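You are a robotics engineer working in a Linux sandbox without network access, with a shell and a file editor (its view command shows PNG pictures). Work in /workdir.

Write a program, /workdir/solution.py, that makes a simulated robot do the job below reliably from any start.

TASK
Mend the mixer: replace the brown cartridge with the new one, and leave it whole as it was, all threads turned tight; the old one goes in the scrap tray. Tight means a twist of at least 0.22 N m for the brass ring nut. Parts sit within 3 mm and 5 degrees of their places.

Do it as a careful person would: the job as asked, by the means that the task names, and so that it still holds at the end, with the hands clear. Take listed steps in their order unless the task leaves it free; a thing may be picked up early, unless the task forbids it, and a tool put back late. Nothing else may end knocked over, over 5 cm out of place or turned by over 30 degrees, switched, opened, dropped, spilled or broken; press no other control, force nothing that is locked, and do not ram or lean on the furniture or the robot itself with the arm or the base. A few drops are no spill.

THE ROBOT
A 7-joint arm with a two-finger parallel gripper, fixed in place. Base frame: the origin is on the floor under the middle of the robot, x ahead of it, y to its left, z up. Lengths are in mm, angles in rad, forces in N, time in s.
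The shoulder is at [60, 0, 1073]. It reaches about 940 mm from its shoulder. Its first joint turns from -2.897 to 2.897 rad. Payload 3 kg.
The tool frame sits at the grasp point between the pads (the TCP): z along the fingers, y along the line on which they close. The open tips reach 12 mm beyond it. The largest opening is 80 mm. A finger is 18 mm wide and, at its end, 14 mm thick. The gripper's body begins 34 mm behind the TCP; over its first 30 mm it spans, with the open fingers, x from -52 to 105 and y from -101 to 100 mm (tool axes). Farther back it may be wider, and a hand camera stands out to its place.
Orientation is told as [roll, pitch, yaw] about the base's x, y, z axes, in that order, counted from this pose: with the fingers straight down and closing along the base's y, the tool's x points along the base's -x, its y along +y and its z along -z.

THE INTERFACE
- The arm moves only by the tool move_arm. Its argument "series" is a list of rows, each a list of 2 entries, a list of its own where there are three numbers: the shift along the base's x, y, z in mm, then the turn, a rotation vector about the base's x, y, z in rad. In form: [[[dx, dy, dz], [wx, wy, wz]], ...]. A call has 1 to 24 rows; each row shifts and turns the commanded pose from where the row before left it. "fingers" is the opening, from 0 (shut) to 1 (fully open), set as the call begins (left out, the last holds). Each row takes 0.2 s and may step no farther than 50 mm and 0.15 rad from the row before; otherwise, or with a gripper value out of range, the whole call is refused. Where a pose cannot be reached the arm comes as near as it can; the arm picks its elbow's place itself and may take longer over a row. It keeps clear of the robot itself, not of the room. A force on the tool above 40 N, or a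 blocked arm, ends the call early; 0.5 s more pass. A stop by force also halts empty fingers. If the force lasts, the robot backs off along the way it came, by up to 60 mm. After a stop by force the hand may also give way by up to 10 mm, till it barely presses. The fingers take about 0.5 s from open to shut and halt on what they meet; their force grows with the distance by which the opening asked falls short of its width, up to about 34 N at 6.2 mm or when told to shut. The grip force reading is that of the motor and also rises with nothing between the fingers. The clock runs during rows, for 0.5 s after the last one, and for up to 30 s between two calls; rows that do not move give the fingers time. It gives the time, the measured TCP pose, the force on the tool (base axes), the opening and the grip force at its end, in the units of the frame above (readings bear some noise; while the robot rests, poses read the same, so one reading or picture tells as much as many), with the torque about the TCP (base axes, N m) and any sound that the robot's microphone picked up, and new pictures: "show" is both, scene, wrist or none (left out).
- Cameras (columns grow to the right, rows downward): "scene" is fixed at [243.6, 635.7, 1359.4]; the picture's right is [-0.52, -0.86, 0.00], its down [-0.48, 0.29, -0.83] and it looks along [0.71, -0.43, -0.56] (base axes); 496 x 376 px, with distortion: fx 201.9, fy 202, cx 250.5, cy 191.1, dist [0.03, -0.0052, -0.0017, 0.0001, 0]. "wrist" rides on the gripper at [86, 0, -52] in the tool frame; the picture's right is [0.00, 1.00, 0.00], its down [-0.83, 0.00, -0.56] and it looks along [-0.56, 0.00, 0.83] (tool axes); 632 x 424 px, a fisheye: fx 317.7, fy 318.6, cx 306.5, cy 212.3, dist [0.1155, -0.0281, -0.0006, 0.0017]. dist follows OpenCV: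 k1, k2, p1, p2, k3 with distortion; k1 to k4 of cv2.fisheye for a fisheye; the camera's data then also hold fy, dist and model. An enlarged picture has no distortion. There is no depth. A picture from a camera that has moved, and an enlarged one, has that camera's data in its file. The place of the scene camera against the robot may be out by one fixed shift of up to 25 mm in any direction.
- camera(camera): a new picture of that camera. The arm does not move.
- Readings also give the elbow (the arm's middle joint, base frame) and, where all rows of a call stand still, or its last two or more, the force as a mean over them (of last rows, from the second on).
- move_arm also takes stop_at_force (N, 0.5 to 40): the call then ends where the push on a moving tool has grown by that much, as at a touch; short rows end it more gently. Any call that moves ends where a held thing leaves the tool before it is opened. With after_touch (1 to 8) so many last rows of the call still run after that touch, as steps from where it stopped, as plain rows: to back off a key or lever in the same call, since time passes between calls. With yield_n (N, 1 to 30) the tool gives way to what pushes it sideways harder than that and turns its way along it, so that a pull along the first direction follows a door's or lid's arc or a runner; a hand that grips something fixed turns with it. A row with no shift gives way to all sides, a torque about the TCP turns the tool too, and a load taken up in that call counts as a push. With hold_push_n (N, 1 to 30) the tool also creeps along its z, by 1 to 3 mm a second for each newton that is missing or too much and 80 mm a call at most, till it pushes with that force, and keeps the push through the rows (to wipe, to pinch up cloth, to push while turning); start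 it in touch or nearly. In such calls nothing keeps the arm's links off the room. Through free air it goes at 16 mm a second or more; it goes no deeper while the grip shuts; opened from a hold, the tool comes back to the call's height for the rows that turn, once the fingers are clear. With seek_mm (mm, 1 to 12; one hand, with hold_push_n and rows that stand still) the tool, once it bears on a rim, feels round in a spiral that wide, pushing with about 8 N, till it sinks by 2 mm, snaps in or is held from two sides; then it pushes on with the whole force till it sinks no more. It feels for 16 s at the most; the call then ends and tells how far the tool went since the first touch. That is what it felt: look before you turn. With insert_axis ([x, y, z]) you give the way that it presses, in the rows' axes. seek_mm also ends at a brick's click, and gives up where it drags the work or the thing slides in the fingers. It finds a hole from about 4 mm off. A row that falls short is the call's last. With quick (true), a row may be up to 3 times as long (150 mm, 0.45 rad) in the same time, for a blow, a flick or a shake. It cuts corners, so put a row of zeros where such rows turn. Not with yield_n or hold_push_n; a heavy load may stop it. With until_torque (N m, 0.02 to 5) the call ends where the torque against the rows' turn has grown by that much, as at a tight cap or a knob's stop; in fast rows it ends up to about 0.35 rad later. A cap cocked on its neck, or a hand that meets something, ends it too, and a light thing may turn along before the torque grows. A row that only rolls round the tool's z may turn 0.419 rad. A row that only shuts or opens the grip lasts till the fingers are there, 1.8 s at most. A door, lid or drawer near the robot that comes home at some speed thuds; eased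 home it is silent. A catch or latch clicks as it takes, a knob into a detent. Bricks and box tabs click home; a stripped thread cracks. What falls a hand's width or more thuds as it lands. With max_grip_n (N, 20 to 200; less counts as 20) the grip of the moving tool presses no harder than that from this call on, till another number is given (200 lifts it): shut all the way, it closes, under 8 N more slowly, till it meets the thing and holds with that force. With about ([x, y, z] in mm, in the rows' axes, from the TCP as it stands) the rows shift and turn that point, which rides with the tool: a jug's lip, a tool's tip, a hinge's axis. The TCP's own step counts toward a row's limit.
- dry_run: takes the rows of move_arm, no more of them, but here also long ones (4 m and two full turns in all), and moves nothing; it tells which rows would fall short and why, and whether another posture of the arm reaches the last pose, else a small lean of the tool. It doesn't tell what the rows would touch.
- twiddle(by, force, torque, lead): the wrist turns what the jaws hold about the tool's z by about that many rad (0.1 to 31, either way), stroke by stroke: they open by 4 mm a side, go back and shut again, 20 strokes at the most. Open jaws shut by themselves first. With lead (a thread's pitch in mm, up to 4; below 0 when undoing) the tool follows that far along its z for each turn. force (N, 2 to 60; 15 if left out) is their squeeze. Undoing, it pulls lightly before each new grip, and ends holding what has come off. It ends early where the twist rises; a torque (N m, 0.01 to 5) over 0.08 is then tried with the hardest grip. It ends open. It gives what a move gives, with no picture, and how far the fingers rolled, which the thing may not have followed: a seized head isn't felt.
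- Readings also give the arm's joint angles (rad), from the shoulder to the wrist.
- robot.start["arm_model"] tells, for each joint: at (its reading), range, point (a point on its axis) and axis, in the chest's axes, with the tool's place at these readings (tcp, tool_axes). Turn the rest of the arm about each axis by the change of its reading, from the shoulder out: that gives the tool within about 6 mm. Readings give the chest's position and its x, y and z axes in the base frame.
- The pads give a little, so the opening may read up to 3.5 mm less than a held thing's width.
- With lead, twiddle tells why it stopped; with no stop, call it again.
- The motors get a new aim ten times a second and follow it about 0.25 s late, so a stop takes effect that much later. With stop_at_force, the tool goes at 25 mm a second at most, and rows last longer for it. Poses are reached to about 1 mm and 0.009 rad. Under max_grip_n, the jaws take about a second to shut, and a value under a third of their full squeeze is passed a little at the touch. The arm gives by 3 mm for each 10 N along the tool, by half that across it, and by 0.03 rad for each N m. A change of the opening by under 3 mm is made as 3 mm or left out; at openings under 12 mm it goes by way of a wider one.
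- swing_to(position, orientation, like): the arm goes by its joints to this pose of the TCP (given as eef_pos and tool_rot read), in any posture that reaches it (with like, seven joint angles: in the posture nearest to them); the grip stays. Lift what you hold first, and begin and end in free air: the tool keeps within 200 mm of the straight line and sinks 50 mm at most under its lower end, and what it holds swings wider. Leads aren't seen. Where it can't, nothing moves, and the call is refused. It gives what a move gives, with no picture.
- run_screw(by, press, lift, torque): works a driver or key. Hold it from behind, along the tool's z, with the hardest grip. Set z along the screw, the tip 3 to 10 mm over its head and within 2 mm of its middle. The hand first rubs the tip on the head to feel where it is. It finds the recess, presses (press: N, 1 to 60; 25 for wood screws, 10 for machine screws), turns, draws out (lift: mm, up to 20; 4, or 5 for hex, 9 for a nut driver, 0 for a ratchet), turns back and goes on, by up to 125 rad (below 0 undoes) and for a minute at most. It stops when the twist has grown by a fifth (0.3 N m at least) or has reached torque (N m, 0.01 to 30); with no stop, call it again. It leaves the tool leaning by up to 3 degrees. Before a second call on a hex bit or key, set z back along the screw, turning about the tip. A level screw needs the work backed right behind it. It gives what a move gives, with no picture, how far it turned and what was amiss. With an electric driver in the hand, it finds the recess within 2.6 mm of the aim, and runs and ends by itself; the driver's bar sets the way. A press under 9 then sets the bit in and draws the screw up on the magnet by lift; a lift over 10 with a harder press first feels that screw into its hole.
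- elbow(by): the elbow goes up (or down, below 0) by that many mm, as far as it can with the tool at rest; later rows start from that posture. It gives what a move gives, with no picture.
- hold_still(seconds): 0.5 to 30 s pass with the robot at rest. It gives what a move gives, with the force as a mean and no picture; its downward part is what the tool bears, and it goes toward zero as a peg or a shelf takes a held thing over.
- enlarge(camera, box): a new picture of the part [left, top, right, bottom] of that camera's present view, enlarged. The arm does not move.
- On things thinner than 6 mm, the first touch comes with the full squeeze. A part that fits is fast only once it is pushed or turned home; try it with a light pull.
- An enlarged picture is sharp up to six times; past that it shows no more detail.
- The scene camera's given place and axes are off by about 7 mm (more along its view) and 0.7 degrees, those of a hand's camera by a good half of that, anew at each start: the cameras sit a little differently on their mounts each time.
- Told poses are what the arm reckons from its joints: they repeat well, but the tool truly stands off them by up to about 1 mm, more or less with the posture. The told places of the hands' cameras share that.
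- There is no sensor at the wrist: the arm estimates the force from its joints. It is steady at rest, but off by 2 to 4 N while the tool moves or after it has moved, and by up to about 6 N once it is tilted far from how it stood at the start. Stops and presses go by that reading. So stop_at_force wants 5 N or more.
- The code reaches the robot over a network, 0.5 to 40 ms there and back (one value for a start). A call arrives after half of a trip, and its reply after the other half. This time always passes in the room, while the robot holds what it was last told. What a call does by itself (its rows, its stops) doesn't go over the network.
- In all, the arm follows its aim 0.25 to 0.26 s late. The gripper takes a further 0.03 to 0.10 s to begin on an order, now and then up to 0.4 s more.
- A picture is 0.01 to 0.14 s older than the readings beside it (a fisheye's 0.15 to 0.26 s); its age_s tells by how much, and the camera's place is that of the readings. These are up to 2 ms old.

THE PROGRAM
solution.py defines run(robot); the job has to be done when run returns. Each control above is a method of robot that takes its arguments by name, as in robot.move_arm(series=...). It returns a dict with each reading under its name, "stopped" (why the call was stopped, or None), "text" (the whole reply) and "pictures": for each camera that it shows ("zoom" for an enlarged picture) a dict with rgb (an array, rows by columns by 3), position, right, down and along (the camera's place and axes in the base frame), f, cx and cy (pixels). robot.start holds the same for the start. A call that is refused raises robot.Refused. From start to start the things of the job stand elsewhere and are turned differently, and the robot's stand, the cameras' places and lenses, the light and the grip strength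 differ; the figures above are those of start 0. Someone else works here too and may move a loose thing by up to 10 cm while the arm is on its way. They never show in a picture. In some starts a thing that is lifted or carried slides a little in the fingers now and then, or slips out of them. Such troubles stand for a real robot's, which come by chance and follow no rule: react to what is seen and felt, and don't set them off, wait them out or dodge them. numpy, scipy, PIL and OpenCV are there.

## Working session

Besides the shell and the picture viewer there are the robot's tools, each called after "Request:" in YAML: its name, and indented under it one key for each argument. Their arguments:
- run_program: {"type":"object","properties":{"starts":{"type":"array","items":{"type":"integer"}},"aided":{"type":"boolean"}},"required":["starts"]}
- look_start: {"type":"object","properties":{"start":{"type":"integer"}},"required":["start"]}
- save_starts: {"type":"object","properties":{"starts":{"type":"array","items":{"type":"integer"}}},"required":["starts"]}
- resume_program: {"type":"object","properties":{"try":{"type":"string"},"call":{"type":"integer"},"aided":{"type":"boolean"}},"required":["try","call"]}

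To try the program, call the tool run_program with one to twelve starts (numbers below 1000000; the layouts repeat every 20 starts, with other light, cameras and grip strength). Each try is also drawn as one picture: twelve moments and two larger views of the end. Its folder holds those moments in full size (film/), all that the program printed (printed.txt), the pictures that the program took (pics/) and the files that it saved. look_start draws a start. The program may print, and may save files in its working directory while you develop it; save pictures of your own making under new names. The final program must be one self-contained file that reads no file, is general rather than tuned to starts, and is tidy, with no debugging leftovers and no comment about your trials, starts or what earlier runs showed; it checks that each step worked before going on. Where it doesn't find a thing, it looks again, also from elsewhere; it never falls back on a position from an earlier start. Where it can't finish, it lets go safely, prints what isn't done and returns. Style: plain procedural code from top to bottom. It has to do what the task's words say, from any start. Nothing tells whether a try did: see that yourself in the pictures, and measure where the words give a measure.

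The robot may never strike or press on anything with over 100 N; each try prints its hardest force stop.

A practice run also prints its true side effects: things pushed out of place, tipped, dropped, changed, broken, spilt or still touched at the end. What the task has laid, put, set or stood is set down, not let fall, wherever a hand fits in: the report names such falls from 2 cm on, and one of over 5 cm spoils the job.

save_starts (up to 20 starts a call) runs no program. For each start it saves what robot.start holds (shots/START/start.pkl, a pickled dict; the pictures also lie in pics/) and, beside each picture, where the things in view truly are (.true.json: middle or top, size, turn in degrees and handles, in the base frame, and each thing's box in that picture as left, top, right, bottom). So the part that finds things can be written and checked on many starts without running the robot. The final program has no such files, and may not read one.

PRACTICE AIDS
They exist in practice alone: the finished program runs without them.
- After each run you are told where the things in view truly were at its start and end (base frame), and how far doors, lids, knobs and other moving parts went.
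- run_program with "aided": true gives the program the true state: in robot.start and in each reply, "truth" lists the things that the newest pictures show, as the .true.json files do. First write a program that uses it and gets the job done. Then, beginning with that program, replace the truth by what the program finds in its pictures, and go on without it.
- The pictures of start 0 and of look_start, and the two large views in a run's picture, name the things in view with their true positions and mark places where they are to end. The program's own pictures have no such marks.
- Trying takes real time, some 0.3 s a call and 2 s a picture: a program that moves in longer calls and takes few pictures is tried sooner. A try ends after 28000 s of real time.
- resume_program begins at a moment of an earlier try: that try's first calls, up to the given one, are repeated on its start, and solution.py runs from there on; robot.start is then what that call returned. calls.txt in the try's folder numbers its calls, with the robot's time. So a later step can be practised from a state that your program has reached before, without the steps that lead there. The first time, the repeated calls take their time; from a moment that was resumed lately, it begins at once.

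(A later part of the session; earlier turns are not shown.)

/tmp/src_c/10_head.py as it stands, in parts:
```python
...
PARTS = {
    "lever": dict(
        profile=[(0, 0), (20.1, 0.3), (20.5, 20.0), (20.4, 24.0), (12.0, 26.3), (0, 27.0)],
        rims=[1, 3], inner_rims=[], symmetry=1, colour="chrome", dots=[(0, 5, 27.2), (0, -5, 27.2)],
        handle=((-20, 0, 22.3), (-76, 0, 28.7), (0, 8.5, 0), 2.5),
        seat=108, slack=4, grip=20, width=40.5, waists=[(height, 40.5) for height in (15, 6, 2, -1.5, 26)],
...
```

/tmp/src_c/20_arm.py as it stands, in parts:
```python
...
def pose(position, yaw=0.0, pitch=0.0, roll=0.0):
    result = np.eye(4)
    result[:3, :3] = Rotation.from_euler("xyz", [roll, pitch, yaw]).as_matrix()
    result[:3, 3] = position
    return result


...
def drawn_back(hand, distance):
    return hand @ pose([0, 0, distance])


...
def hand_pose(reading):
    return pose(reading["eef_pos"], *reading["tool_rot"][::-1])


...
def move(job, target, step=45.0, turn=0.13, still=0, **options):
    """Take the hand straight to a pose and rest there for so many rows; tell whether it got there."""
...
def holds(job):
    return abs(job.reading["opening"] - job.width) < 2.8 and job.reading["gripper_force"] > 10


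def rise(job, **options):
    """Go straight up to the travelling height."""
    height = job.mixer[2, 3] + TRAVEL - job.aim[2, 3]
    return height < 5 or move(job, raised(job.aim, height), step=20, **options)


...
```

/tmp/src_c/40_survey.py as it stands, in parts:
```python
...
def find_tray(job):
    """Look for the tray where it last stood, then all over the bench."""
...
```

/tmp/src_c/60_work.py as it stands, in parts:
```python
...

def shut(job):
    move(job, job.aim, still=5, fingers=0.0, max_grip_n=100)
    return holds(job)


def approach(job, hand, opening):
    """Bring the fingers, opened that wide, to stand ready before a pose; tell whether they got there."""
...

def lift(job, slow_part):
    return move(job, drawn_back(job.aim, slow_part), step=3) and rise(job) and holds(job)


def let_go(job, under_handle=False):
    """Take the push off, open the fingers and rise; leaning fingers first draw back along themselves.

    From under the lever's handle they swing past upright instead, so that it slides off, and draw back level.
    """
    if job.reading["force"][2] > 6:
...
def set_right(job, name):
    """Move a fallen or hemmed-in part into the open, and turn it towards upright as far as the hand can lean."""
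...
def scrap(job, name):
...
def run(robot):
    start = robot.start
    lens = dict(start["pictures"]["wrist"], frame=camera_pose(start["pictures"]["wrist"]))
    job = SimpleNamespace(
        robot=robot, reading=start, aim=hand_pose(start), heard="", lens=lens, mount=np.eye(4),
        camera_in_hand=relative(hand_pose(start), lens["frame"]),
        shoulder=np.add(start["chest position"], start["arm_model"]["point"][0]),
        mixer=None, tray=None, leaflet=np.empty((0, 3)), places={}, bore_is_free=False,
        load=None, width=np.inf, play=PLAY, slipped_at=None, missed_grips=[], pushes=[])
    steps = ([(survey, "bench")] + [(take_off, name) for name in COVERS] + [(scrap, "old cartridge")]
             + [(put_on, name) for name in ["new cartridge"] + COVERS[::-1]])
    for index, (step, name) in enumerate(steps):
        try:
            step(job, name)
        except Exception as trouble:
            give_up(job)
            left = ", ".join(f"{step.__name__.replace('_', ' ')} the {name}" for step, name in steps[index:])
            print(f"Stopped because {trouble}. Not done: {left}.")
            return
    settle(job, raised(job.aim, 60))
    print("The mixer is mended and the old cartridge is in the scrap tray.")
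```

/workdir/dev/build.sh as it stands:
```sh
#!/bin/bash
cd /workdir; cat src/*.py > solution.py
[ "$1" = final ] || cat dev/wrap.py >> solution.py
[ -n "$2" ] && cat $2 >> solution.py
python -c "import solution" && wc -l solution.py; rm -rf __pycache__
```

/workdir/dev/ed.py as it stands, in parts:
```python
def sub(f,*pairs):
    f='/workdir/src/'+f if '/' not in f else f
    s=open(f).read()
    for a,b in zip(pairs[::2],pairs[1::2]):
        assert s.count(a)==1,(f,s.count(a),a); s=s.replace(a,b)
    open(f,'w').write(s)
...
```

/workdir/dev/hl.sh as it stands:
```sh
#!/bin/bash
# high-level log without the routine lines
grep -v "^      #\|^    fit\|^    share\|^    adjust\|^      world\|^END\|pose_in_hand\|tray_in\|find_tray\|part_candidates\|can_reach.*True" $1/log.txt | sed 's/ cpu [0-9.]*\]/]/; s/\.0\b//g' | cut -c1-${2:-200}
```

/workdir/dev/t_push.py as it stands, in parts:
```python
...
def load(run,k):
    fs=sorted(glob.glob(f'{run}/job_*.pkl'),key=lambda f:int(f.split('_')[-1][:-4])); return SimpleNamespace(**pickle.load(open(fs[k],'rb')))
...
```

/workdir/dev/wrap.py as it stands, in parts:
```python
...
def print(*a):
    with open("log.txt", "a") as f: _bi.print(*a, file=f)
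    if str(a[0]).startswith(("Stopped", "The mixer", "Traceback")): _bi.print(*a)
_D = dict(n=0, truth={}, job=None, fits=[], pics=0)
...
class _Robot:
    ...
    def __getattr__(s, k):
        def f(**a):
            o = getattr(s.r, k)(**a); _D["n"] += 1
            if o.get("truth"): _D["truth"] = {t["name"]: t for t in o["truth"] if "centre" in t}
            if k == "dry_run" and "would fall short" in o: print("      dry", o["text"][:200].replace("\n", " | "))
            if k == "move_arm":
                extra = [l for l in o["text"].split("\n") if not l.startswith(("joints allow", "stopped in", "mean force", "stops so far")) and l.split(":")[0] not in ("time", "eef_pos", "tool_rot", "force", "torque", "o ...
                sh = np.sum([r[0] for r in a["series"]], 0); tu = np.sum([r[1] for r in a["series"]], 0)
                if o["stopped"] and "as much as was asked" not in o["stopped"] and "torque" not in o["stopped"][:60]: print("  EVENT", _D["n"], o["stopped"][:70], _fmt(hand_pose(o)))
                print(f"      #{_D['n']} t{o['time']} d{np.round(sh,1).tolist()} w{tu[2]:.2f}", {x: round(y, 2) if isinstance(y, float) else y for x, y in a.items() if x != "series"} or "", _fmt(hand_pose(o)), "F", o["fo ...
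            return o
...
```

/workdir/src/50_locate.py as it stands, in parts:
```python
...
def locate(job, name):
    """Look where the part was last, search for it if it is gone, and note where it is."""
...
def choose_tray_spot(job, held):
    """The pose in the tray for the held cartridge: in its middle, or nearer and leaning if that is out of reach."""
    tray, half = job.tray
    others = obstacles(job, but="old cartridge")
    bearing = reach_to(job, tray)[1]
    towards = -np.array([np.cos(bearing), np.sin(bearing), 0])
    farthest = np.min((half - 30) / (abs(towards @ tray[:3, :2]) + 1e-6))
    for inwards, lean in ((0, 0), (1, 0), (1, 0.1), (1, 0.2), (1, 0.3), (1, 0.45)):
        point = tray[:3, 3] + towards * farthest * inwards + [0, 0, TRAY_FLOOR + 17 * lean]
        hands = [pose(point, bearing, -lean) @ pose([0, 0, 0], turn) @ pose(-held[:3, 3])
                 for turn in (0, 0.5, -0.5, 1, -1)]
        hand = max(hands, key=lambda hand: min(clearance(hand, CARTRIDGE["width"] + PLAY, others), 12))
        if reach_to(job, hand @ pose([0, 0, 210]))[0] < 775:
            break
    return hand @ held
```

```bash
cd /workdir && dev/hl.sh runs/045_start2014 400 | awk '/EVENT|first_in_reach|locate|=====|  grip|set_down|Stopped|Trace|Error/' | sed -E 's/([0-9])\.[0-9]+/\1/g; s/, / /g; s/^ +//; s/old cartridge/oc/' | cut -c1-125; grep "^      #" runs/045_start2014/log.txt | sed -n '9,34p' | sed -E 's/, / /g; s/^ +//; s/stopped in//; s/: the force.*//; s/ Tz [^ ]*//; s/ w[-0-9.]*//' | cut -c1-150
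```

```text
locate(oc) -> <[-2 -160 21] [90 -0 79]> TRUE [29 -168 -4] yaw -11 tilt 90 [#11]
===== scrap oc
first_in_reach() -> (<[21 -164 21] [0 -0 -11]> 35) [#12]
grip(oc <[21 -164 21] [0 -0 -11]> 35 11) -> True [#16]
set_down(oc <[-99 -430 17] [90 0 125]> <[-24 -0 0] [90 -0 90]>) -> True [#24]
locate(oc) -> <[-98 -429 17] [90 0 125]> TRUE [-72 -411 -8] yaw 36 tilt 90 [#29]
first_in_reach() -> (<[-79 -415 17] [0 -35 -146]> 35) [#30]
grip(oc <[-79 -415 17] [0 -35 -146]> 35 11) -> True [#36]
EVENT 38 stopped in row 4: the held thing left the tool; the commanded pose is  <[-64 -405 100] [-0 -34 -146]>
locate(oc) -> <[-74 -418 17] [90 0 111]> TRUE [-43 -408 -8] yaw 22 tilt 90 [#47]
first_in_reach() -> (<[-52 -409 17] [0 -26 -157]> 35) [#48]
grip(oc <[-52 -409 17] [0 -26 -157]> 35 11) -> True [#54]
set_down(oc <[-75 -413 2] [11 -0 -54]> <[21 -0 -10] [63 -0 -90]>) -> True [#66]
locate(oc) -> <[-75 -412 0] [0 0 -54]> TRUE [-75 -413 0] yaw 175 tilt 0 [#70]
grip(oc <[-75 -412 60] [0 0 -4]> 9) -> True [#80]
set_down(oc <[24 -172 4] [-0 0 147]> <[0 0 -59] [-0 0 180]>) -> True [#91]
locate(oc) -> <[23 -171 4] [0 0 147]> TRUE [22 -172 4] yaw 147 tilt 0 [#96]
#15 t293.6 d[0.3 -0.1 -39.4] {'stop_at_force': 12} <[21.2 -165.2 21.5] [-0.3 0.1 -11.3]> F [-0.3 0.8 -3.0] o 46.0 0.2  
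#16 t295.3 d[0 0 0] {'fingers': 0.0 'max_grip_n': 100} <[21.3 -165.2 22.3] [-0.3 0.1 -11.3]> F [0.2 0.6 -3.1] o 33.7 39.5  
#17 t297.8 d[-0.0 -0.0 30.0]  <[21.1 -164.6 52.7] [-0.3 0.1 -11.3]> F [0.3 1.6 -2.3] o 33.7 40.5  
#18 t299.6 d[0.0 0.0 113.4]  <[20.8 -165.0 165.7] [-0.3 0.2 -11.3]> F [1.2 0.4 -0.4] o 33.7 40.0  
#19 t303.5 d[106.0 -249.0 0.0]  <[-79.9 -416.6 165.3] [-0.4 0.1 35.0]> F [1.1 0.2 -0.3] o 33.7 39.7  
#20 t304.8 d[-0.5 0.4 -77.7]  <[-78.9 -415.6 88.6] [0.1 -0.4 35.5]> F [0.7 -0.8 -0.9] o 33.7 40.0  
#21 t307.9 d[0.0 0.0 -54.0] {'stop_at_force': 15} <[-79.2 -415.5 34.2] [0.2 -0.3 35.5]> F [-0.6 0.0 -2.2] o 33.7 40.3  
#22 t310.2 d[-0.2 -0.9 -28.6] {'stop_at_force': 7} <[-79.3 -416.6 18.5] [0.2 0.0 35.1]> F [1.1 -0.6 0.1] o 33.7 40.0 STOP  row 9
#23 t311.4 d[0 0 0] {'fingers': 0.58} <[-79.9 -415.6 18.5] [0.2 0.0 35.1]> F [1.3 -1.0 0.1] o 46.8 0.0  
#24 t313.5 d[0.0 0.0 146.5]  <[-80.5 -416.1 163.8] [0.2 0.0 35.1]> F [-0.5 -0.2 -1.9] o 46.8 0.1  
#25 t314.6 d[0 0 0] {'fingers': 1.0} <[-80.6 -416.2 164.8] [0.2 0.0 35.1]> F [0.9 -0.9 -2.0] o 79.8 0.0  
#26 t316.5 d[-4.8 -23.8 0.0] {'fingers': 1.0} <[-100.0 -429.5 165.0] [-0.1 0.1 -0.1]> F [0.2 0.0 -0.5] o 79.8 0.1  
#28 t320.6 d[1.4 0.8 0.0]  <[-98.9 -430.0 165.0] [0.1 0.1 63.1]> F [0.6 -0.8 -1.1] o 79.8 0.1  
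#31 t329.2 d[6.8 38.3 0.0]  <[-66.3 -408.4 164.8] [0.2 -0.1 -110.2]> F [0.8 0.1 -1.5] o 79.8 0.0  
#32 t330.7 d[1.4 8.0 0.0]  <[-59.3 -404.1 165.0] [0.1 -0.1 -146.5]> F [-0.7 -0.2 -1.1] o 79.8 0.0  
#33 t332.6 d[0.0 0.0 0.0] {'fingers': 0.58} <[-59.3 -403.3 164.9] [0.1 -35.2 -146.5]> F [0.1 -0.3 -1.2] o 46.8 0.0  
#34 t336.0 d[-0.9 -0.6 -114.5]  <[-60.6 -402.6 50.8] [0.1 -35.2 -146.0]> F [0.4 0.4 -1.3] o 46.8 0.0  
#35 t338.5 d[-3.9 -22.6 -33.2] {'stop_at_force': 12} <[-78.6 -416.0 17.3] [0.0 -34.7 -146.5]> F [-0.5 0.5 -2.8] o 46.8 0.0  
#36 t340.2 d[0 0 0] {'fingers': 0.0 'max_grip_n': 100} <[-78.5 -415.9 17.3] [0.0 -34.7 -146.5]> F [-0.6 0.5 -2.9] o 34.0 39.3  
#37 t342.7 d[3.4 16.9 24.6]  <[-64.6 -405.9 42.6] [0.0 -34.7 -146.5]> F [1.0 -0.2 -2.2] o 34.0 39.8  
#38 t343.9 d[0.0 0.0 122.8]  <[-64.1 -405.5 100.6] [-0.4 -34.5 -146.2]> F [0.8 0.5 -1.7] o 0.0 31.3 STOP  row 4: the held thing left the tool; the com
#39 t345.2 d[0 0 0] {'fingers': 0.58} <[-64.2 -405.6 100.7] [-0.4 -34.5 -146.2]> F [0.7 0.8 -1.6] o 46.8 0.2  
#40 t347.4 d[4.7 22.2 33.0]  <[-44.9 -393.1 134.1] [-0.4 -34.5 -146.2]> F [0.7 -0.2 -2.8] o 46.8 0.1  
#41 t348.3 d[0.0 0.0 31.5]  <[-44.8 -392.9 164.9] [-0.4 -34.5 -146.2]> F [2.0 1.2 -1.9] o 46.8 0.1  
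#42 t349.4 d[0 0 0] {'fingers': 1.0} <[-44.8 -392.9 164.9] [-0.4 -34.5 -146.2]> F [2.0 1.2 -1.7] o 79.8 0.0  
#43 t350.9 d[0.0 0.0 0.0]  <[-45.1 -392.6 165.3] [0.1 -0.1 -146.1]> F [1.3 -0.1 -1.1] o 79.8 0.1  
```

```bash
cd /workdir && grep "^      #" runs/045_start2014/log.txt | sed -n '1,3p' | sed -E 's/, / /g; s/^ +//' | cut -c1-170
```

```text
#1 t267.7 d[101.6 -143.0 15.1] w0.00  <[-29.0 -172.6 179.8] [-0.1 -0.2 0.1]> F [0.3 1.1 -1.3] Tz 0.05 o 10.0 40.1  
#3 t269.1 d[0 0 0] w0.00 {'fingers': 1.0} <[-28.9 -172.5 179.8] [-0.1 -0.2 0.1]> F [0.3 1.0 -0.7] Tz 0.05 o 80.0 0.1  ['heard: thud']
#4 t271.2 d[-101.5 142.6 -14.8] w-0.00 {'fingers': 1.0} <[0.2 -0.3 164.8] [0.2 0.1 0.2]> F [1.4 -0.5 -1.1] Tz -0.01 o 80.0 0.1  
```

Request:
resume_program:
  try: "042_start2014"
  call: 137
  aided: true

```text
start 2014: the program ran to its end; ended at 425 s after 79 calls; force stops 0; side effects: mixer worn was dropped, not set down; picture: runs/046_start2014/film.png
truly, at the start (base frame, mm): cartridge middle [469.0, 107.0, 774.0], turned 127.0 degrees; chrome dome middle [514.0, 231.0, 830.0], turned -45.0 degrees; chrome lever middle [494.0, 211.0, 864.0], turned -45.0 degrees; scrap tray top [649.0, 123.0, 744.0], turned -43.0 degrees; tap leaflet middle [691.0, 417.0, 873.0], turned -26.0 degrees
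truly, at the end (base frame, mm): cartridge middle [469.0, 107.0, 774.0], turned 127.0 degrees; red limit ring middle [605.0, 5.0, 745.0], turned -45.0 degrees; brass ring nut middle [277.0, 311.0, 748.0], turned -100.0 degrees; chrome dome middle [333.0, 390.0, 756.0], turned -45.0 degrees; chrome lever middle [392.0, 314.0, 756.0], turned -45.0 degrees; brown cartridge middle [649.0, 125.0, 778.0], turned 102.0 degrees; scrap tray top [651.0, 125.0, 744.0], turned -43.0 degrees; scrap tray middle [651.0, 125.0, 753.0], turned -43.0 degrees; tap leaflet middle [691.0, 417.0, 873.0], turned -26.0 degrees
```

```bash
cd /workdir && grep "^      #" runs/046_start2014/log.txt | sed -n '1,3p' | sed -E 's/, / /g; s/^ +//' | cut -c1-170; dev/hl.sh runs/046_start2014 400 | awk '/EVENT|first_in_reach|locate|=====|  grip|set_down|Stopped|Trace|Error/' | sed -E 's/([0-9])\.[0-9]+/\1/g; s/, / /g; s/^ +//; s/old cartridge/oc/' | cut -c1-125 | head -5; grep -c . runs/044_start2014/calls.txt; sed -n '135,140p' runs/044_start2014/calls.txt
```

```text
#1 t268.8 d[0.2 -1.0 -0.1] w-0.00  <[-29.6 -172.3 179.8] [0.0 0.3 0.1]> F [2.3 0.6 -2.3] Tz 0.03 o 10.0 40.1  
#3 t270.2 d[0 0 0] w0.00 {'fingers': 1.0} <[-30.0 -172.7 179.9] [0.3 -0.1 0.1]> F [0.9 -0.8 -2.2] Tz 0.03 o 80.0 0.1  ['heard: thud']
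#4 t271.4 d[-0.5 0.3 -14.8] w-0.00 {'fingers': 1.0} <[-30.4 -172.0 165.3] [-0.1 -0.4 0.1]> F [0.8 0.3 -0.2] Tz 0.02 o 80.0 0.1  
locate(oc) -> <[-1 -155 21] [90 0 82]> TRUE [29 -162 -4] yaw -8 tilt 90 [#11]
===== scrap oc
first_in_reach() -> (<[21 -158 21] [0 -0 -11]> 35) [#12]
grip(oc <[21 -158 21] [0 -0 -11]> 35 11) -> True [#16]
set_down(oc <[-98 -431 17] [90 0 128]> <[-24 -1 0] [90 -0 93]>) -> True [#24]
394
135 265.6 s move_arm
136 266.7 s move_arm
137 266.7 s camera
138 268.1 s move_arm
139 269.2 s move_arm
140 269.2 s enlarge
```

```bash
cd /workdir && cat > dev/t_release.py <<'EOF'
import re,glob,collections
import numpy as np
pat=re.compile(r"      #(\d+) t\S+ d\[.*?\] w\S+ (\{.*?\})? ?<\[(.*?)\] \[(.*?)\]> F \[.*?\] Tz \S+ o (\S+) (\S+)")
n=0; dev=collections.defaultdict(list)
for f in sorted(glob.glob('runs/0[234]*/log.txt')):
    prev=None; step=''; w0=None
    for l in open(f):
        if l.startswith('====='): step=l[6:-1]
        m=pat.match(l)
        if not m: continue
        o=eval(m.group(2) or '{}'); p=eval(m.group(3)); op,gf=float(m.group(5)),float(m.group(6))
        if o.get('fingers')==0.0: w0=op
        elif gf>10 and op>4 and w0 and abs(op-w0)>1.0: dev[(f[5:-8],step)].append(round(op-w0,1))
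        if prev and prev[2]>10 and prev[1]>4 and o.get('fingers',0)*80>prev[1]+2:
            n+=1; q=prev[0]; on=np.hypot(q[0],q[1])<12
            if q[2]>(135 if on else 72 if 'cartridge' in step else 40): print(f[5:-8],step,'#'+m.group(1),q,prev[1])
        prev=(p,op,gf)
print(n,'releases'); 
for k,v in dev.items(): print(k,min(v),max(v))
EOF
python dev/t_release.py | cut -c1-110 | tail -40
```

```text
028_start49 take_off ring #84 (-77.2, -37.8, 74.2) 32.6
028_start50 take_off lever #38 (-51.1, -46.6, 98.1) 40.6
029_start47 take_off lever #38 (-84.0, -45.2, 74.0) 40.6
029_start47 take_off ring #87 (-85.7, -42.4, 74.3) 32.8
029_start47 scrap old cartridge #155 (-16.3, 45.8, 101.9) 10.1
029_start48 take_off lever #38 (-85.3, 37.6, 74.6) 40.3
029_start49 take_off lever #38 (-104.0, -46.1, 74.5) 40.6
029_start49 take_off ring #87 (-77.4, -37.9, 74.2) 32.6
029_start49 put_on new cartridge #206 (-56.9, 36.3, 75.0) 10.1
029_start49 put_on new cartridge #221 (-70.1, 37.0, 163.9) 9.1
029_start49 put_on nut #293 (-69.0, -41.9, 73.7) 47.0
029_start50 take_off lever #38 (-51.5, -45.9, 98.5) 40.5
030_start48 take_off lever #38 (-84.6, 37.9, 75.0) 40.3
030_start50 take_off lever #38 (-52.0, -46.7, 98.2) 40.5
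030_start50 take_off dome #81 (-97.3, 52.0, 76.5) 51.4
030_start50 scrap old cartridge #160 (-96.2, -41.6, 75.0) 10.0
030_start50 put_on dome #379 (-69.8, -49.4, 76.2) 52.2
030_start50 put_on lever #449 (-97.5, -37.9, 74.2) 40.8
030_start51 take_off lever #38 (-90.2, -43.6, 73.8) 40.5
030_start51 put_on new cartridge #177 (-50.4, -36.8, 75.1) 10.0
030_start51 put_on new cartridge #193 (-66.5, -32.5, 74.0) 9.2
030_start51 put_on new cartridge #208 (-67.4, -33.7, 73.6) 9.2
030_start51 put_on ring #364 (-91.6, -38.7, 74.2) 32.7
030_start52 take_off dome #52 (-66.6, 45.2, 76.5) 51.2
030_start52 put_on nut #236 (-95.3, 49.6, 73.9) 46.8
030_start52 put_on ring #379 (-56.8, 42.3, 98.3) 33.0
030_start53 take_off lever #38 (-94.6, -45.3, 73.6) 40.5
030_start53 take_off dome #52 (-53.3, -52.2, 97.4) 51.5
030_start54 take_off ring #65 (-82.0, 34.7, 74.1) 32.6
030_start54 take_off nut #117 (-57.3, -46.3, 98.2) 47.3
030_start54 scrap old cartridge #131 (-13.4, 49.3, 102.3) 10.1
030_start54 put_on lever #410 (-84.1, -42.9, 73.5) 40.6
032_start61  #2 (427.2, 534.0, 754.6) 39.7
038_start112 scrap old cartridge #149 (20.2, -189.0, 78.0) 9.2
045_start2014  #3 (-29.0, -172.6, 179.8) 10.0
046_start2014  #3 (-29.6, -172.3, 179.8) 10.0
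2413 releases
('022_start24', 'take_off dome') -9.5 -9.5
('035_start76', 'take_off nut') -35.2 -35.2
('038_start102', 'scrap old cartridge') -1.1 -1.1
```

```bash
cd /workdir && s() { sed -n "/      #$2 /,/      #$3 /p" runs/$1/log.txt | grep "^      #\|EVENT\|pose_in_hand\|set_down" | sed -E 's/, / /g; s/^ +//; s/stopped in//; s/: the force.*//; s/ Tz [^ ]*//; s/ w[-0-9.]*//; s/ t[0-9.]+//' | cut -c1-140; echo; }; s 038_start112 139 149; s 029_start49 217 221; grep -n "^      #.* o 1[0-9]\.[0-9] [1-4][0-9]" runs/035_start76/log.txt | head -1 | cut -c1-220
```

```text
#217 d[-0.5 -0.2 -40.1] {'stop_at_force': 12} <[-69.9 36.6 73.3] [-0.1 -0.1 -16.9]> F [0.8 -1.1 0.4] o 23.0 0.1  
#218 d[0 0 0] {'fingers': 0.0 'max_grip_n': 100} <[-69.9 37.0 73.6] [0.0 -0.2 -16.9]> F [0.3 -1.8 1.6] o 9.4 39.9  
#219 d[-0.1 -0.0 30.0]  <[-70.5 36.9 103.2] [-0.1 -0.1 -16.9]> F [-1.3 0.7 -4.9] o 9.4 39.4  
#220 d[0.0 0.0 61.0]  <[-70.1 37.0 163.9] [-0.1 -0.1 -16.9]> F [1.1 -1.1 -1.9] o 9.1 39.1  
#221 d[0 0 0] {'fingers': 0.29} <[-70.1 37.0 164.0] [-0.1 -0.1 -16.9]> F [1.3 -1.0 -0.7] o 23.3 0.0  ['heard: thud']

160:      #111 t225.7 d[-0.2, 0.0, 28.0] w-0.00  <[-1.2, -1.8, 126.4] [-0.5, -0.0, 68.8]> F [0.1, -1.3, 1.8] Tz 0.0 o 12.0 28.6 STOP stopped in row 6: the held thing left the tool; the commanded pose is now the measured 
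```

```bash
cd /workdir && grep -n "#149 " runs/038_start112/log.txt | head -1 | cut -d: -f1 | { read n; sed -n "$((n-14)),$((n+14))p" runs/038_start112/log.txt; } | grep "^      #\|EVENT\|pose_in_hand\|set_down\|locate\|choose_tray" | sed -E 's/, / /g; s/^ +//; s/stopped in//; s/: the force.*//; s/ Tz [^ ]*//; s/ w[-0-9.]*//; s/ t[0-9.]+//' | cut -c1-150
```

```text
#140 d[-66.0 -65.6 20.3]  <[-165.9 -222.0 280.2] [0.0 -0.1 0.0]> F [-1.7 0.9 -0.9] o 9.2 42.8  
#142 d[123.2 157.6 -0.2]  <[-42.7 -63.9 280.8] [0.1 -0.1 0.0]> F [-0.5 0.8 -1.9] o 9.2 43.0  
pose_in_hand(old cartridge 0.00) -> <[0.5 0.1 -72.5] [-0.0 -0.5 0.0]> TRUE [-43.7 -64.2 208.2] yaw 0 tilt 0 [#144 cpu 0.7]
choose_tray_spot(<[0.5 0.1 -72.5] [-0.0 -0.5 0.0]>) -> <[31.5 -197.9 7.4] [-0.0 -12.0 -37.5]> [#144 cpu 0.1]
#145 d[62.2 -125.0 -115.8]  <[19.6 -189.0 164.6] [-0.2 -11.5 -37.4]> F [-1.7 0.5 -1.0] o 9.2 43.2  
#146 d[-0.0 0.2 -16.3]  <[19.6 -188.8 149.2] [-0.2 -11.5 -37.4]> F [-1.3 -1.6 -0.6] o 9.2 43.1  
#147 d[0.0 0.0 -54.0] {'stop_at_force': 15} <[19.8 -188.7 94.7] [-0.2 -11.5 -37.4]> F [-2.2 0.9 -2.1] o 9.2 42.5  
#148 d[-0.2 -0.1 -28.4] {'stop_at_force': 7} <[20.2 -189.0 78.0] [0.1 -11.2 -37.4]> F [-1.0 0.2 -0.9] o 9.2 43.4 STOP  row 10
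#149 d[0 0 0] {'fingers': 0.4} <[20.2 -189.0 77.9] [0.1 -11.2 -37.4]> F [-1.1 0.1 -1.0] o 32.2 0.1  
#150 d[-6.2 4.7 39.2]  <[13.4 -184.0 116.8] [0.1 -11.2 -37.4]> F [-1.5 0.3 -0.4] o 32.2 0.1  
#151 d[0.0 0.0 47.8]  <[13.1 -183.8 164.3] [0.1 -11.2 -37.4]> F [-2.0 1.0 0.6] o 32.2 0.0  
set_down(old cartridge <[31.5 -197.9 7.4] [-0.0 -12.0 -37.5]> <[0.5 0.1 -72.5] [-0.0 -0.5 0.0]>) -> True [#151 cpu 0.0]
#152 d[-100.4 43.4 15.0]  <[-86.9 -140.3 179.8] [0.1 -0.2 -0.2]> F [-1.4 -0.3 1.7] o 32.2 0.1  
#154 d[-12.8 -16.2 80.2]  <[-99.7 -157.0 259.8] [0.1 -0.1 -0.2]> F [-0.7 0.1 -0.3] o 32.2 0.0  
#156 d[-66.3 -65.2 20.2]  <[-166.1 -222.5 280.2] [0.1 0.0 -0.1]> F [-1.7 -0.2 -2.5] o 32.2 0.1  
#158 d[123.1 158.0 -0.2]  <[-42.8 -64.4 279.7] [-0.2 0.1 0.2]> F [-1.9 -0.2 -0.1] o 32.2 0.1  
#160 d[0 0 0] {'fingers': 1.0} <[-42.9 -64.6 279.7] [-0.2 0.1 0.2]> F [-1.9 -0.2 0.0] o 80.0 0.1  
#161 d[12.6 -86.3 -114.7] {'fingers': 1.0} <[-30.7 -151.2 165.5] [-0.2 0.1 0.2]> F [-2.8 0.3 -0.3] o 80.0 0.1  
```

```bash
cd /workdir && python - <<'EOF'
exec(open('dev/ed.py').read())
sub('20_arm.py','''    return abs(job.reading["opening"] - job.width) < 2.8 and job.reading["gripper_force"] > 10''',
'''    return job.slipped_at is None and job.reading["opening"] > 4 and job.reading["gripper_force"] > 10''')
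sub('60_work.py','''def shut(job):
    move(job, job.aim, still=5, fingers=0.0, max_grip_n=100)
    return holds(job)
''','''def shut(job):
    """Shut the fingers; tell whether they hold something of the expected width."""
    job.slipped_at = None
    move(job, job.aim, still=5, fingers=0.0, max_grip_n=100)
    return holds(job) and abs(job.reading["opening"] - job.width) < 3
''','''def lift(job, slow_part):
    return move(job, drawn_back(job.aim, slow_part), step=3) and rise(job) and holds(job)
''','''def lift(job, slow_part):
    """Lift the gripped part to the travelling height, or put it back if it catches; tell whether it is up."""
    start = job.aim
    if move(job, drawn_back(start, slow_part), step=3) and rise(job):
        return holds(job)
    if holds(job):
        move(job, start, step=5, stop_at_force=7)
    return False
''','width=np.inf,','width=0.0,')
EOF
sed -n '/^def righting_lean/,/^def ways_out/p' src/50_locate.py; cat > dev/x_lay.py <<'EOF'

# dev: lay the old cartridge on its side next to the mixer (set down by touch), to try the end-to-end grip
def _run(robot):
    import glob
    fs = sorted(glob.glob("/workdir/runs/043_start2014/job_*.pkl"), key=lambda f: int(f.split("_")[-1][:-4]))
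    job = SimpleNamespace(**_pk.load(open(fs[4], "rb")))
    job.robot, job.reading, job.aim = robot, robot.start, hand_pose(robot.start)
    _D["job"] = job
    job.bore_is_free = True
    job.tray = find_tray(job)
    job.places["old cartridge"] = job.mixer @ pose(_AT)
    locate(job, "old cartridge")
    scrap(job, "old cartridge")
_AT = [50, -87, 0]
EOF
dev/build.sh dev dev/x_lay.py; sed -n '144,151p' runs/044_start2014/calls.txt
```

```text
def righting_lean(part, held):
    """The hand's lean at which the held part comes nearest to upright and will rest so, and its tilt then."""
    slant = np.arctan2(held[0, 2], held[2, 2])
    for goal in (0, np.pi / 2, -np.pi / 2, np.pi):
        lean = np.clip(wrap(goal - slant), *LEANS)
        if abs(wrap(lean + slant - goal)) < (0.1 if goal else part["steady"]):
            break
    return lean, np.arccos(np.clip((pose([0, 0, 0], pitch=lean) @ held)[2, 2], -1, 1))


def fingertip_depth(lean):
    return 12 * np.cos(lean) + 9 * abs(np.sin(lean))


def choose_leaning_grip(job, name):
    """A free pose of the hand, and the width there, at which the part can be turned far towards upright; or None."""
    part, place, others = PARTS[name], job.places[name], obstacles(job, but=name)
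    own = points_of(job, name)
    headings = [turn for turn in span(np.pi, np.pi / 32) if abs([-np.sin(turn), np.cos(turn), 0] @ place[:3, 2]) < 0.06]
    if name == "lever" and place[2, 2] < -0.7:
        headings = yaw_of(place) + np.array([-np.pi / 2, np.pi / 2])
    grips, choices = list(product(enumerate(part["waists"]), headings)), []
    if "length" in part and abs(place[2, 2]) < 0.15:
        along = np.arctan2(place[1, 2], place[0, 2])
        grips += [((3, (part["length"] / 2, part["length"])), along + turn) for turn in (-np.pi / 2, np.pi / 2)]
    for ((rank, (height, width)), heading), lean in product(grips, np.linspace(*LEANS, 11)):
        hand = pose(transform(place, [0, 0, height]), heading, lean)
        hand[2, 3] = max(hand[2, 3], own[:, 2].min() + fingertip_depth(lean) + 2)
        room = clearance(hand, width + PLAY / 2, own)
        if room > 1:
            room = min(room, room_for(job, hand, width + PLAY / 2, others))
        if room > 1:
            tilt = righting_lean(part, relative(hand, place))[1]
            cost = 4 * tilt + rank + abs(lean) + 0.3 * abs(wrist_turn(job, hand)) - 0.9 * min(room, 5)
            choices.append((cost, hand, width))
    return first_in_reach(job, [choice[1:] for choice in sorted(choices, key=lambda choice: choice[0])])


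def ways_out(job, name, others):
1444 solution.py
144 275.9 s enlarge
145 281.7 s move_arm
146 281.7 s enlarge
147 285.0 s dry_run
148 287.3 s move_arm
149 289.0 s move_arm
150 291.3 s move_arm
151 294.2 s move_arm
```

Request:
resume_program:
  try: "042_start2014"
  call: 149
  aided: true

```text
start 2014: the program ran to its end; ended at 457 s after 80 calls; force stops 0; side effects: mixer worn was dropped, not set down; picture: runs/047_start2014/film.png
truly, at the start (base frame, mm): cartridge middle [469.0, 107.0, 774.0], turned 127.0 degrees; chrome dome middle [514.0, 231.0, 830.0], turned -45.0 degrees; chrome lever middle [494.0, 211.0, 864.0], turned -45.0 degrees; scrap tray top [649.0, 123.0, 744.0], turned -43.0 degrees; tap leaflet middle [691.0, 417.0, 873.0], turned -26.0 degrees
truly, at the end (base frame, mm): cartridge middle [469.0, 107.0, 774.0], turned 127.0 degrees; red limit ring middle [605.0, 5.0, 745.0], turned -45.0 degrees; brass ring nut middle [277.0, 311.0, 748.0], turned -100.0 degrees; chrome dome middle [333.0, 390.0, 756.0], turned -45.0 degrees; chrome lever middle [392.0, 314.0, 756.0], turned -45.0 degrees; brown cartridge middle [650.0, 125.0, 778.0], turned 102.0 degrees; scrap tray top [651.0, 126.0, 744.0], turned -43.0 degrees; scrap tray middle [651.0, 126.0, 753.0], turned -43.0 degrees; tap leaflet middle [691.0, 417.0, 873.0], turned -26.0 degrees
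```

```bash
cd /workdir && dev/hl.sh runs/047_start2014 400 | awk '/EVENT|first_in_reach|locate|=====|  grip|set_down|Stopped|Trace|Error/' | sed -E 's/([0-9])\.[0-9]+/\1/g; s/, / /g; s/^ +//; s/old cartridge/oc/' | cut -c1-125
```

```text
locate(oc) -> <[6 -168 27] [102 -3 90]> TRUE [38 -169 -4] yaw 1 tilt 102 [#11]
===== scrap oc
first_in_reach() -> (<[30 -168 22] [-0 -0 0]> 35) [#12]
grip(oc <[30 -168 22] [-0 -0 0]> 35 11) -> True [#16]
set_down(oc <[-99 -430 17] [90 -3 126]> <[-23 -0 5] [102 -3 90]>) -> True [#25]
locate(oc) -> <[-99 -430 19] [89 -3 126]> TRUE [-73 -411 0] yaw 36 tilt 90 [#30]
first_in_reach() -> (<[-80 -416 20] [0 -35 -146]> 35) [#31]
grip(oc <[-80 -416 20] [0 -35 -146]> 35 11) -> True [#37]
set_down(oc <[-79 -414 0] [2 2 -51]> <[19 0 -14] [54 -1 -86]>) -> True [#49]
locate(oc) -> <[-78 -414 0] [0 0 -51]> TRUE [-78 -415 0] yaw -145 tilt 0 [#53]
grip(oc <[-79 -414 60] [0 0 35]> 9) -> True [#63]
set_down(oc <[21 -171 4] [-0 0 147]> <[-0 0 -59] [-0 0 -180]>) -> True [#74]
locate(oc) -> <[22 -172 4] [0 0 147]> TRUE [22 -172 4] yaw 147 tilt 0 [#79]
```

```bash
cd /workdir && cat > dev/x_lay.py <<'EOF'

def _run(robot):
    import glob
    fs = sorted(glob.glob("/workdir/runs/043_start2014/job_*.pkl"), key=lambda f: int(f.split("_")[-1][:-4]))
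    job = SimpleNamespace(**_pk.load(open(fs[4], "rb")))
    job.robot, job.reading, job.aim = robot, robot.start, hand_pose(robot.start)
    _D["job"] = job
    job.bore_is_free = True
    name = "old cartridge"
    job.places[name] = job.mixer @ pose([-73, -411, 0])
    locate(job, name)
    G = globals(); plain = choose_leaning_grip
    for lean in (0.0, 0.9, -0.6):
        def forced(job, name):
            keep = G["LEANS"], PARTS[name]["waists"]
            G["LEANS"], PARTS[name]["waists"] = (lean, lean + 0.001), []
            r = plain(job, name)
            G["LEANS"], PARTS[name]["waists"] = keep
            return r
        G["choose_leaning_grip"] = forced
        set_right(job, name); locate(job, name)
    G["choose_leaning_grip"] = plain
    scrap(job, name)
EOF
dev/build.sh dev dev/x_lay.py
```

```text
1453 solution.py
```

Request:
resume_program:
  try: "047_start2014"
  call: 178
  aided: true

```text
start 2014: the program ran to its end; ended at 644 s after 142 calls; force stops 0; side effects: mixer worn was dropped, not set down; picture: runs/048_start2014/film.png
truly, at the start (base frame, mm): cartridge middle [469.0, 107.0, 774.0], turned 127.0 degrees; chrome dome middle [514.0, 231.0, 830.0], turned -45.0 degrees; chrome lever middle [494.0, 211.0, 864.0], turned -45.0 degrees; scrap tray top [649.0, 123.0, 744.0], turned -43.0 degrees; tap leaflet middle [691.0, 417.0, 873.0], turned -26.0 degrees
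truly, at the end (base frame, mm): cartridge middle [469.0, 107.0, 774.0], turned 127.0 degrees; red limit ring middle [605.0, 5.0, 745.0], turned -45.0 degrees; brass ring nut middle [277.0, 311.0, 748.0], turned -100.0 degrees; chrome dome middle [333.0, 390.0, 756.0], turned -45.0 degrees; chrome lever middle [392.0, 314.0, 756.0], turned -45.0 degrees; brown cartridge middle [647.0, 123.0, 778.0], turned -168.0 degrees; scrap tray top [651.0, 126.0, 744.0], turned -43.0 degrees; scrap tray middle [651.0, 126.0, 753.0], turned -43.0 degrees; tap leaflet middle [691.0, 417.0, 873.0], turned -26.0 degrees
```

```bash
cd /workdir && dev/hl.sh runs/048_start2014 400 | awk '/EVENT|locate|=====|  grip|set_down|Stopped|Trace|Error/' | sed -E 's/([0-9])\.[0-9]+/\1/g; s/, / /g; s/^ +//; s/old cartridge/oc/' | cut -c1-125; grep "max_grip" runs/048_start2014/log.txt | sed 's/.* o //' | tr '\n' ';'
```

```text
locate(oc) -> <[-99 -430 19] [89 4 125]> TRUE [-73 -411 0] yaw 36 tilt 90 [#5]
grip(oc <[-72 -410 20] [0 0 -54]> 68 11) -> True [#10]
EVENT 11 stopped in row 9: the held thing left the tool; the commanded pose is  <[-70 -412 51] [0 -0 -53]>
locate(oc) -> <[-60 -405 19] [89 -4 125]> TRUE [-34 -387 0] yaw 35 tilt 90 [#22]
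grip(oc <[-32 -385 20] [0 51 125]> 68 11) -> False [#26]
locate(oc) -> <[-60 -405 19] [89 -4 124]> TRUE [-34 -387 0] yaw 35 tilt 90 [#35]
locate(oc) -> <[-126 -318 17] [90 0 126]> TRUE [-100 -298 -8] yaw 37 tilt 90 [#52]
===== scrap oc
grip(oc <[-76 -281 17] [0 -0 39]> 12 11) -> True [#57]
set_down(oc <[-132 -464 17] [90 -0 122]> <[-61 2 0] [90 0 87]>) -> True [#65]
locate(oc) -> <[-125 -461 26] [110 -1 124]> TRUE [-102 -445 -14] yaw 34 tilt 109 [#70]
grip(oc <[-107 -448 18] [0 -0 -146]> 35 11) -> True [#76]
set_down(oc <[-60 -418 17] [90 -1 -54]> <[22 0 8] [110 -1 -89]>) -> True [#87]
locate(oc) -> <[-57 -415 17] [90 0 -56]> TRUE [-85 -435 0] yaw -145 tilt 90 [#93]
grip(oc <[-77 -428 17] [0 -35 33]> 35 11) -> True [#99]
set_down(oc <[-48 433 0] [2 -0 32]> <[19 -0 -13] [55 -0 -90]>) -> True [#111]
locate(oc) -> <[-49 435 0] [0 0 32]> TRUE [-49 435 0] yaw -59 tilt 0 [#115]
grip(oc <[-49 436 60] [0 0 32]> 9) -> True [#125]
set_down(oc <[22 -172 4] [9 -0 -123]> <[5 0 -60] [9 -0 -90]>) -> True [#136]
locate(oc) -> <[18 -169 4] [0 0 -123]> TRUE [18 -170 4] yaw -123 tilt 0 [#141]
67.7 40.1  ;12.7 39.9  ;34.0 40.2  ;35.0 39.9  ;10.0 40.0  ;
```

```bash
cd /workdir && grep "^      #\(9\|10\|11\|24\|25\|26\|27\) " runs/048_start2014/log.txt | sed -E 's/, / /g; s/^ +//; s/stopped in//; s/ Tz [^ ]*//; s/ w[-0-9.]*//; s/ t[0-9.]+//' | cut -c1-190
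```

```text
#9 d[0.1 -0.2 -40.0] {'stop_at_force': 12} <[-72.3 -410.8 21.1] [0.2 0.1 -53.9]> F [1.0 0.5 0.3] o 79.9 0.0  
#10 d[0 0 0] {'fingers': 0.0 'max_grip_n': 100} <[-72.1 -410.8 21.2] [0.2 0.1 -53.9]> F [0.9 0.4 0.4] o 67.7 40.1  
#11 d[0.0 0.0 30.0]  <[-70.8 -412.5 51.1] [0.3 -0.7 -53.9]> F [0.6 0.2 -0.1] o 0.0 31.2 STOP  row 9: the held thing left the tool; the commanded pose is now the measured one 
#24 d[-25.0 39.5 0.0]  <[-50.5 -360.1 165.2] [0.1 0.2 125.0]> F [0.5 -0.5 -1.0] o 79.0 0.0  
#25 d[0.0 0.0 0.0] {'fingers': 0.99} <[-50.1 -359.5 165.2] [0.1 51.3 125.3]> F [0.7 -0.2 -2.1] o 79.0 0.1  
#26 d[0.3 -0.3 -120.0]  <[-49.3 -360.6 126.8] [0.3 51.3 125.0]> F [-0.1 1.5 -1.7] o 79.0 0.0  ['out of reach approached as far as the arm can: row 5 (row 5: joint 6 at its end (1 is at the s
#27 d[0 0 0] {'fingers': 0.99} <[-49.4 -360.5 126.7] [0.3 51.3 125.0]> F [0.0 1.4 -1.7] o 79.0 0.0  
```

```bash
cd /workdir && sed -i 's/for lean in (0.0, 0.9, -0.6):/for lean in (0.0, 0.3, -0.3, 0.0, 0.6, -0.6):/; s/^    scrap(job, name)$//' dev/x_lay.py && dev/build.sh dev dev/x_lay.py
```

```text
1453 solution.py
```

Request:
resume_program:
  try: "047_start2014"
  call: 178
  aided: true

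```text
start 2014: the program ran to its end; ended at 645 s after 133 calls; force stops 0; side effects: none; picture: runs/049_start2014/film.png
truly, at the start (base frame, mm): cartridge middle [469.0, 107.0, 774.0], turned 127.0 degrees; chrome dome middle [514.0, 231.0, 830.0], turned -45.0 degrees; chrome lever middle [494.0, 211.0, 864.0], turned -45.0 degrees; scrap tray top [649.0, 123.0, 744.0], turned -43.0 degrees; tap leaflet middle [691.0, 417.0, 873.0], turned -26.0 degrees
truly, at the end (base frame, mm): cartridge middle [469.0, 107.0, 774.0], turned 127.0 degrees; red limit ring middle [605.0, 5.0, 745.0], turned -45.0 degrees; brass ring nut middle [277.0, 311.0, 748.0], turned -100.0 degrees; chrome dome middle [333.0, 390.0, 756.0], turned -45.0 degrees; chrome lever middle [392.0, 314.0, 756.0], turned -45.0 degrees; brown cartridge middle [760.0, -144.0, 757.0], turned 80.0 degrees; scrap tray top [651.0, 126.0, 744.0], turned -43.0 degrees; scrap tray middle [651.0, 126.0, 753.0], turned -43.0 degrees
```

```bash
cd /workdir && dev/hl.sh runs/049_start2014 400 | awk '/EVENT|locate|=====|  grip|set_down|push_out|Stopped|Trace|Error/' | sed -E 's/([0-9])\.[0-9]+/\1/g; s/, / /g; s/^ +//; s/old cartridge/oc/; s/ TRUE.*//; s/; the commanded pose is//' | cut -c1-100; grep "max_grip" runs/049_start2014/log.txt | sed 's/.* o //' | tr '\n' ';'
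```

```text
locate(oc) -> <[-99 -430 19] [89 1 125]>
grip(oc <[-72 -410 20] [0 0 -54]> 68 11) -> True [#10]
set_down(oc <[-60 -460 17] [89 1 -145]> <[0 -34 -0] [89 1 180]>) -> True [#18]
locate(oc) -> <[-58 -458 17] [90 -0 -144]>
grip(oc <[-78 -430 17] [0 17 -144]> 68 11) -> True [#30]
set_down(oc <[-99 -403 17] [90 -52 34]> <[0 34 0] [90 -17 0]>) -> True [#42]
locate(oc) -> <[-105 -405 17] [90 0 34]>
grip(oc <[-86 -433 17] [0 -17 -145]> 68 11) -> True [#55]
EVENT 57 stopped in row 6: the held thing left the tool  <[-78 -428 147] [0 -17 -144]>
locate(oc) -> <[-94 -391 17] [90 -0 48]>
grip(oc <[-68 -414 17] [0 0 -131]> 68 11) -> True [#71]
set_down(oc <[-60 -460 17] [90 8 -145]> <[-0 -34 0] [90 0 180]>) -> True [#81]
locate(oc) -> <[-58 -459 17] [90 -0 -145]>
grip(oc <[-78 -431 17] [-0 34 34]> 68 11) -> True [#92]
set_down(oc <[-60 -460 17] [90 -12 -145]> <[-0 -34 0] [90 34 -180]>) -> True [#103]
locate(oc) -> <[-55 -456 17] [90 -0 -145]>
grip(oc <[-74 -428 17] [0 -34 34]> 68 11) -> True [#115]
set_down(oc <[-60 -460 17] [90 -10 -145]> <[-0 -34 0] [90 -34 180]>) -> True [#126]
locate(oc) -> <[-70 -467 17] [90 0 -145]>
67.7 40.1  ;68.0 40.0  ;67.7 40.0  ;68.0 40.4  ;67.7 39.8  ;67.7 39.6  ;
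```

```bash
cd /workdir && cp -r src dev/keep/src_050 && dev/build.sh dev
```

```text
1430 solution.py
```

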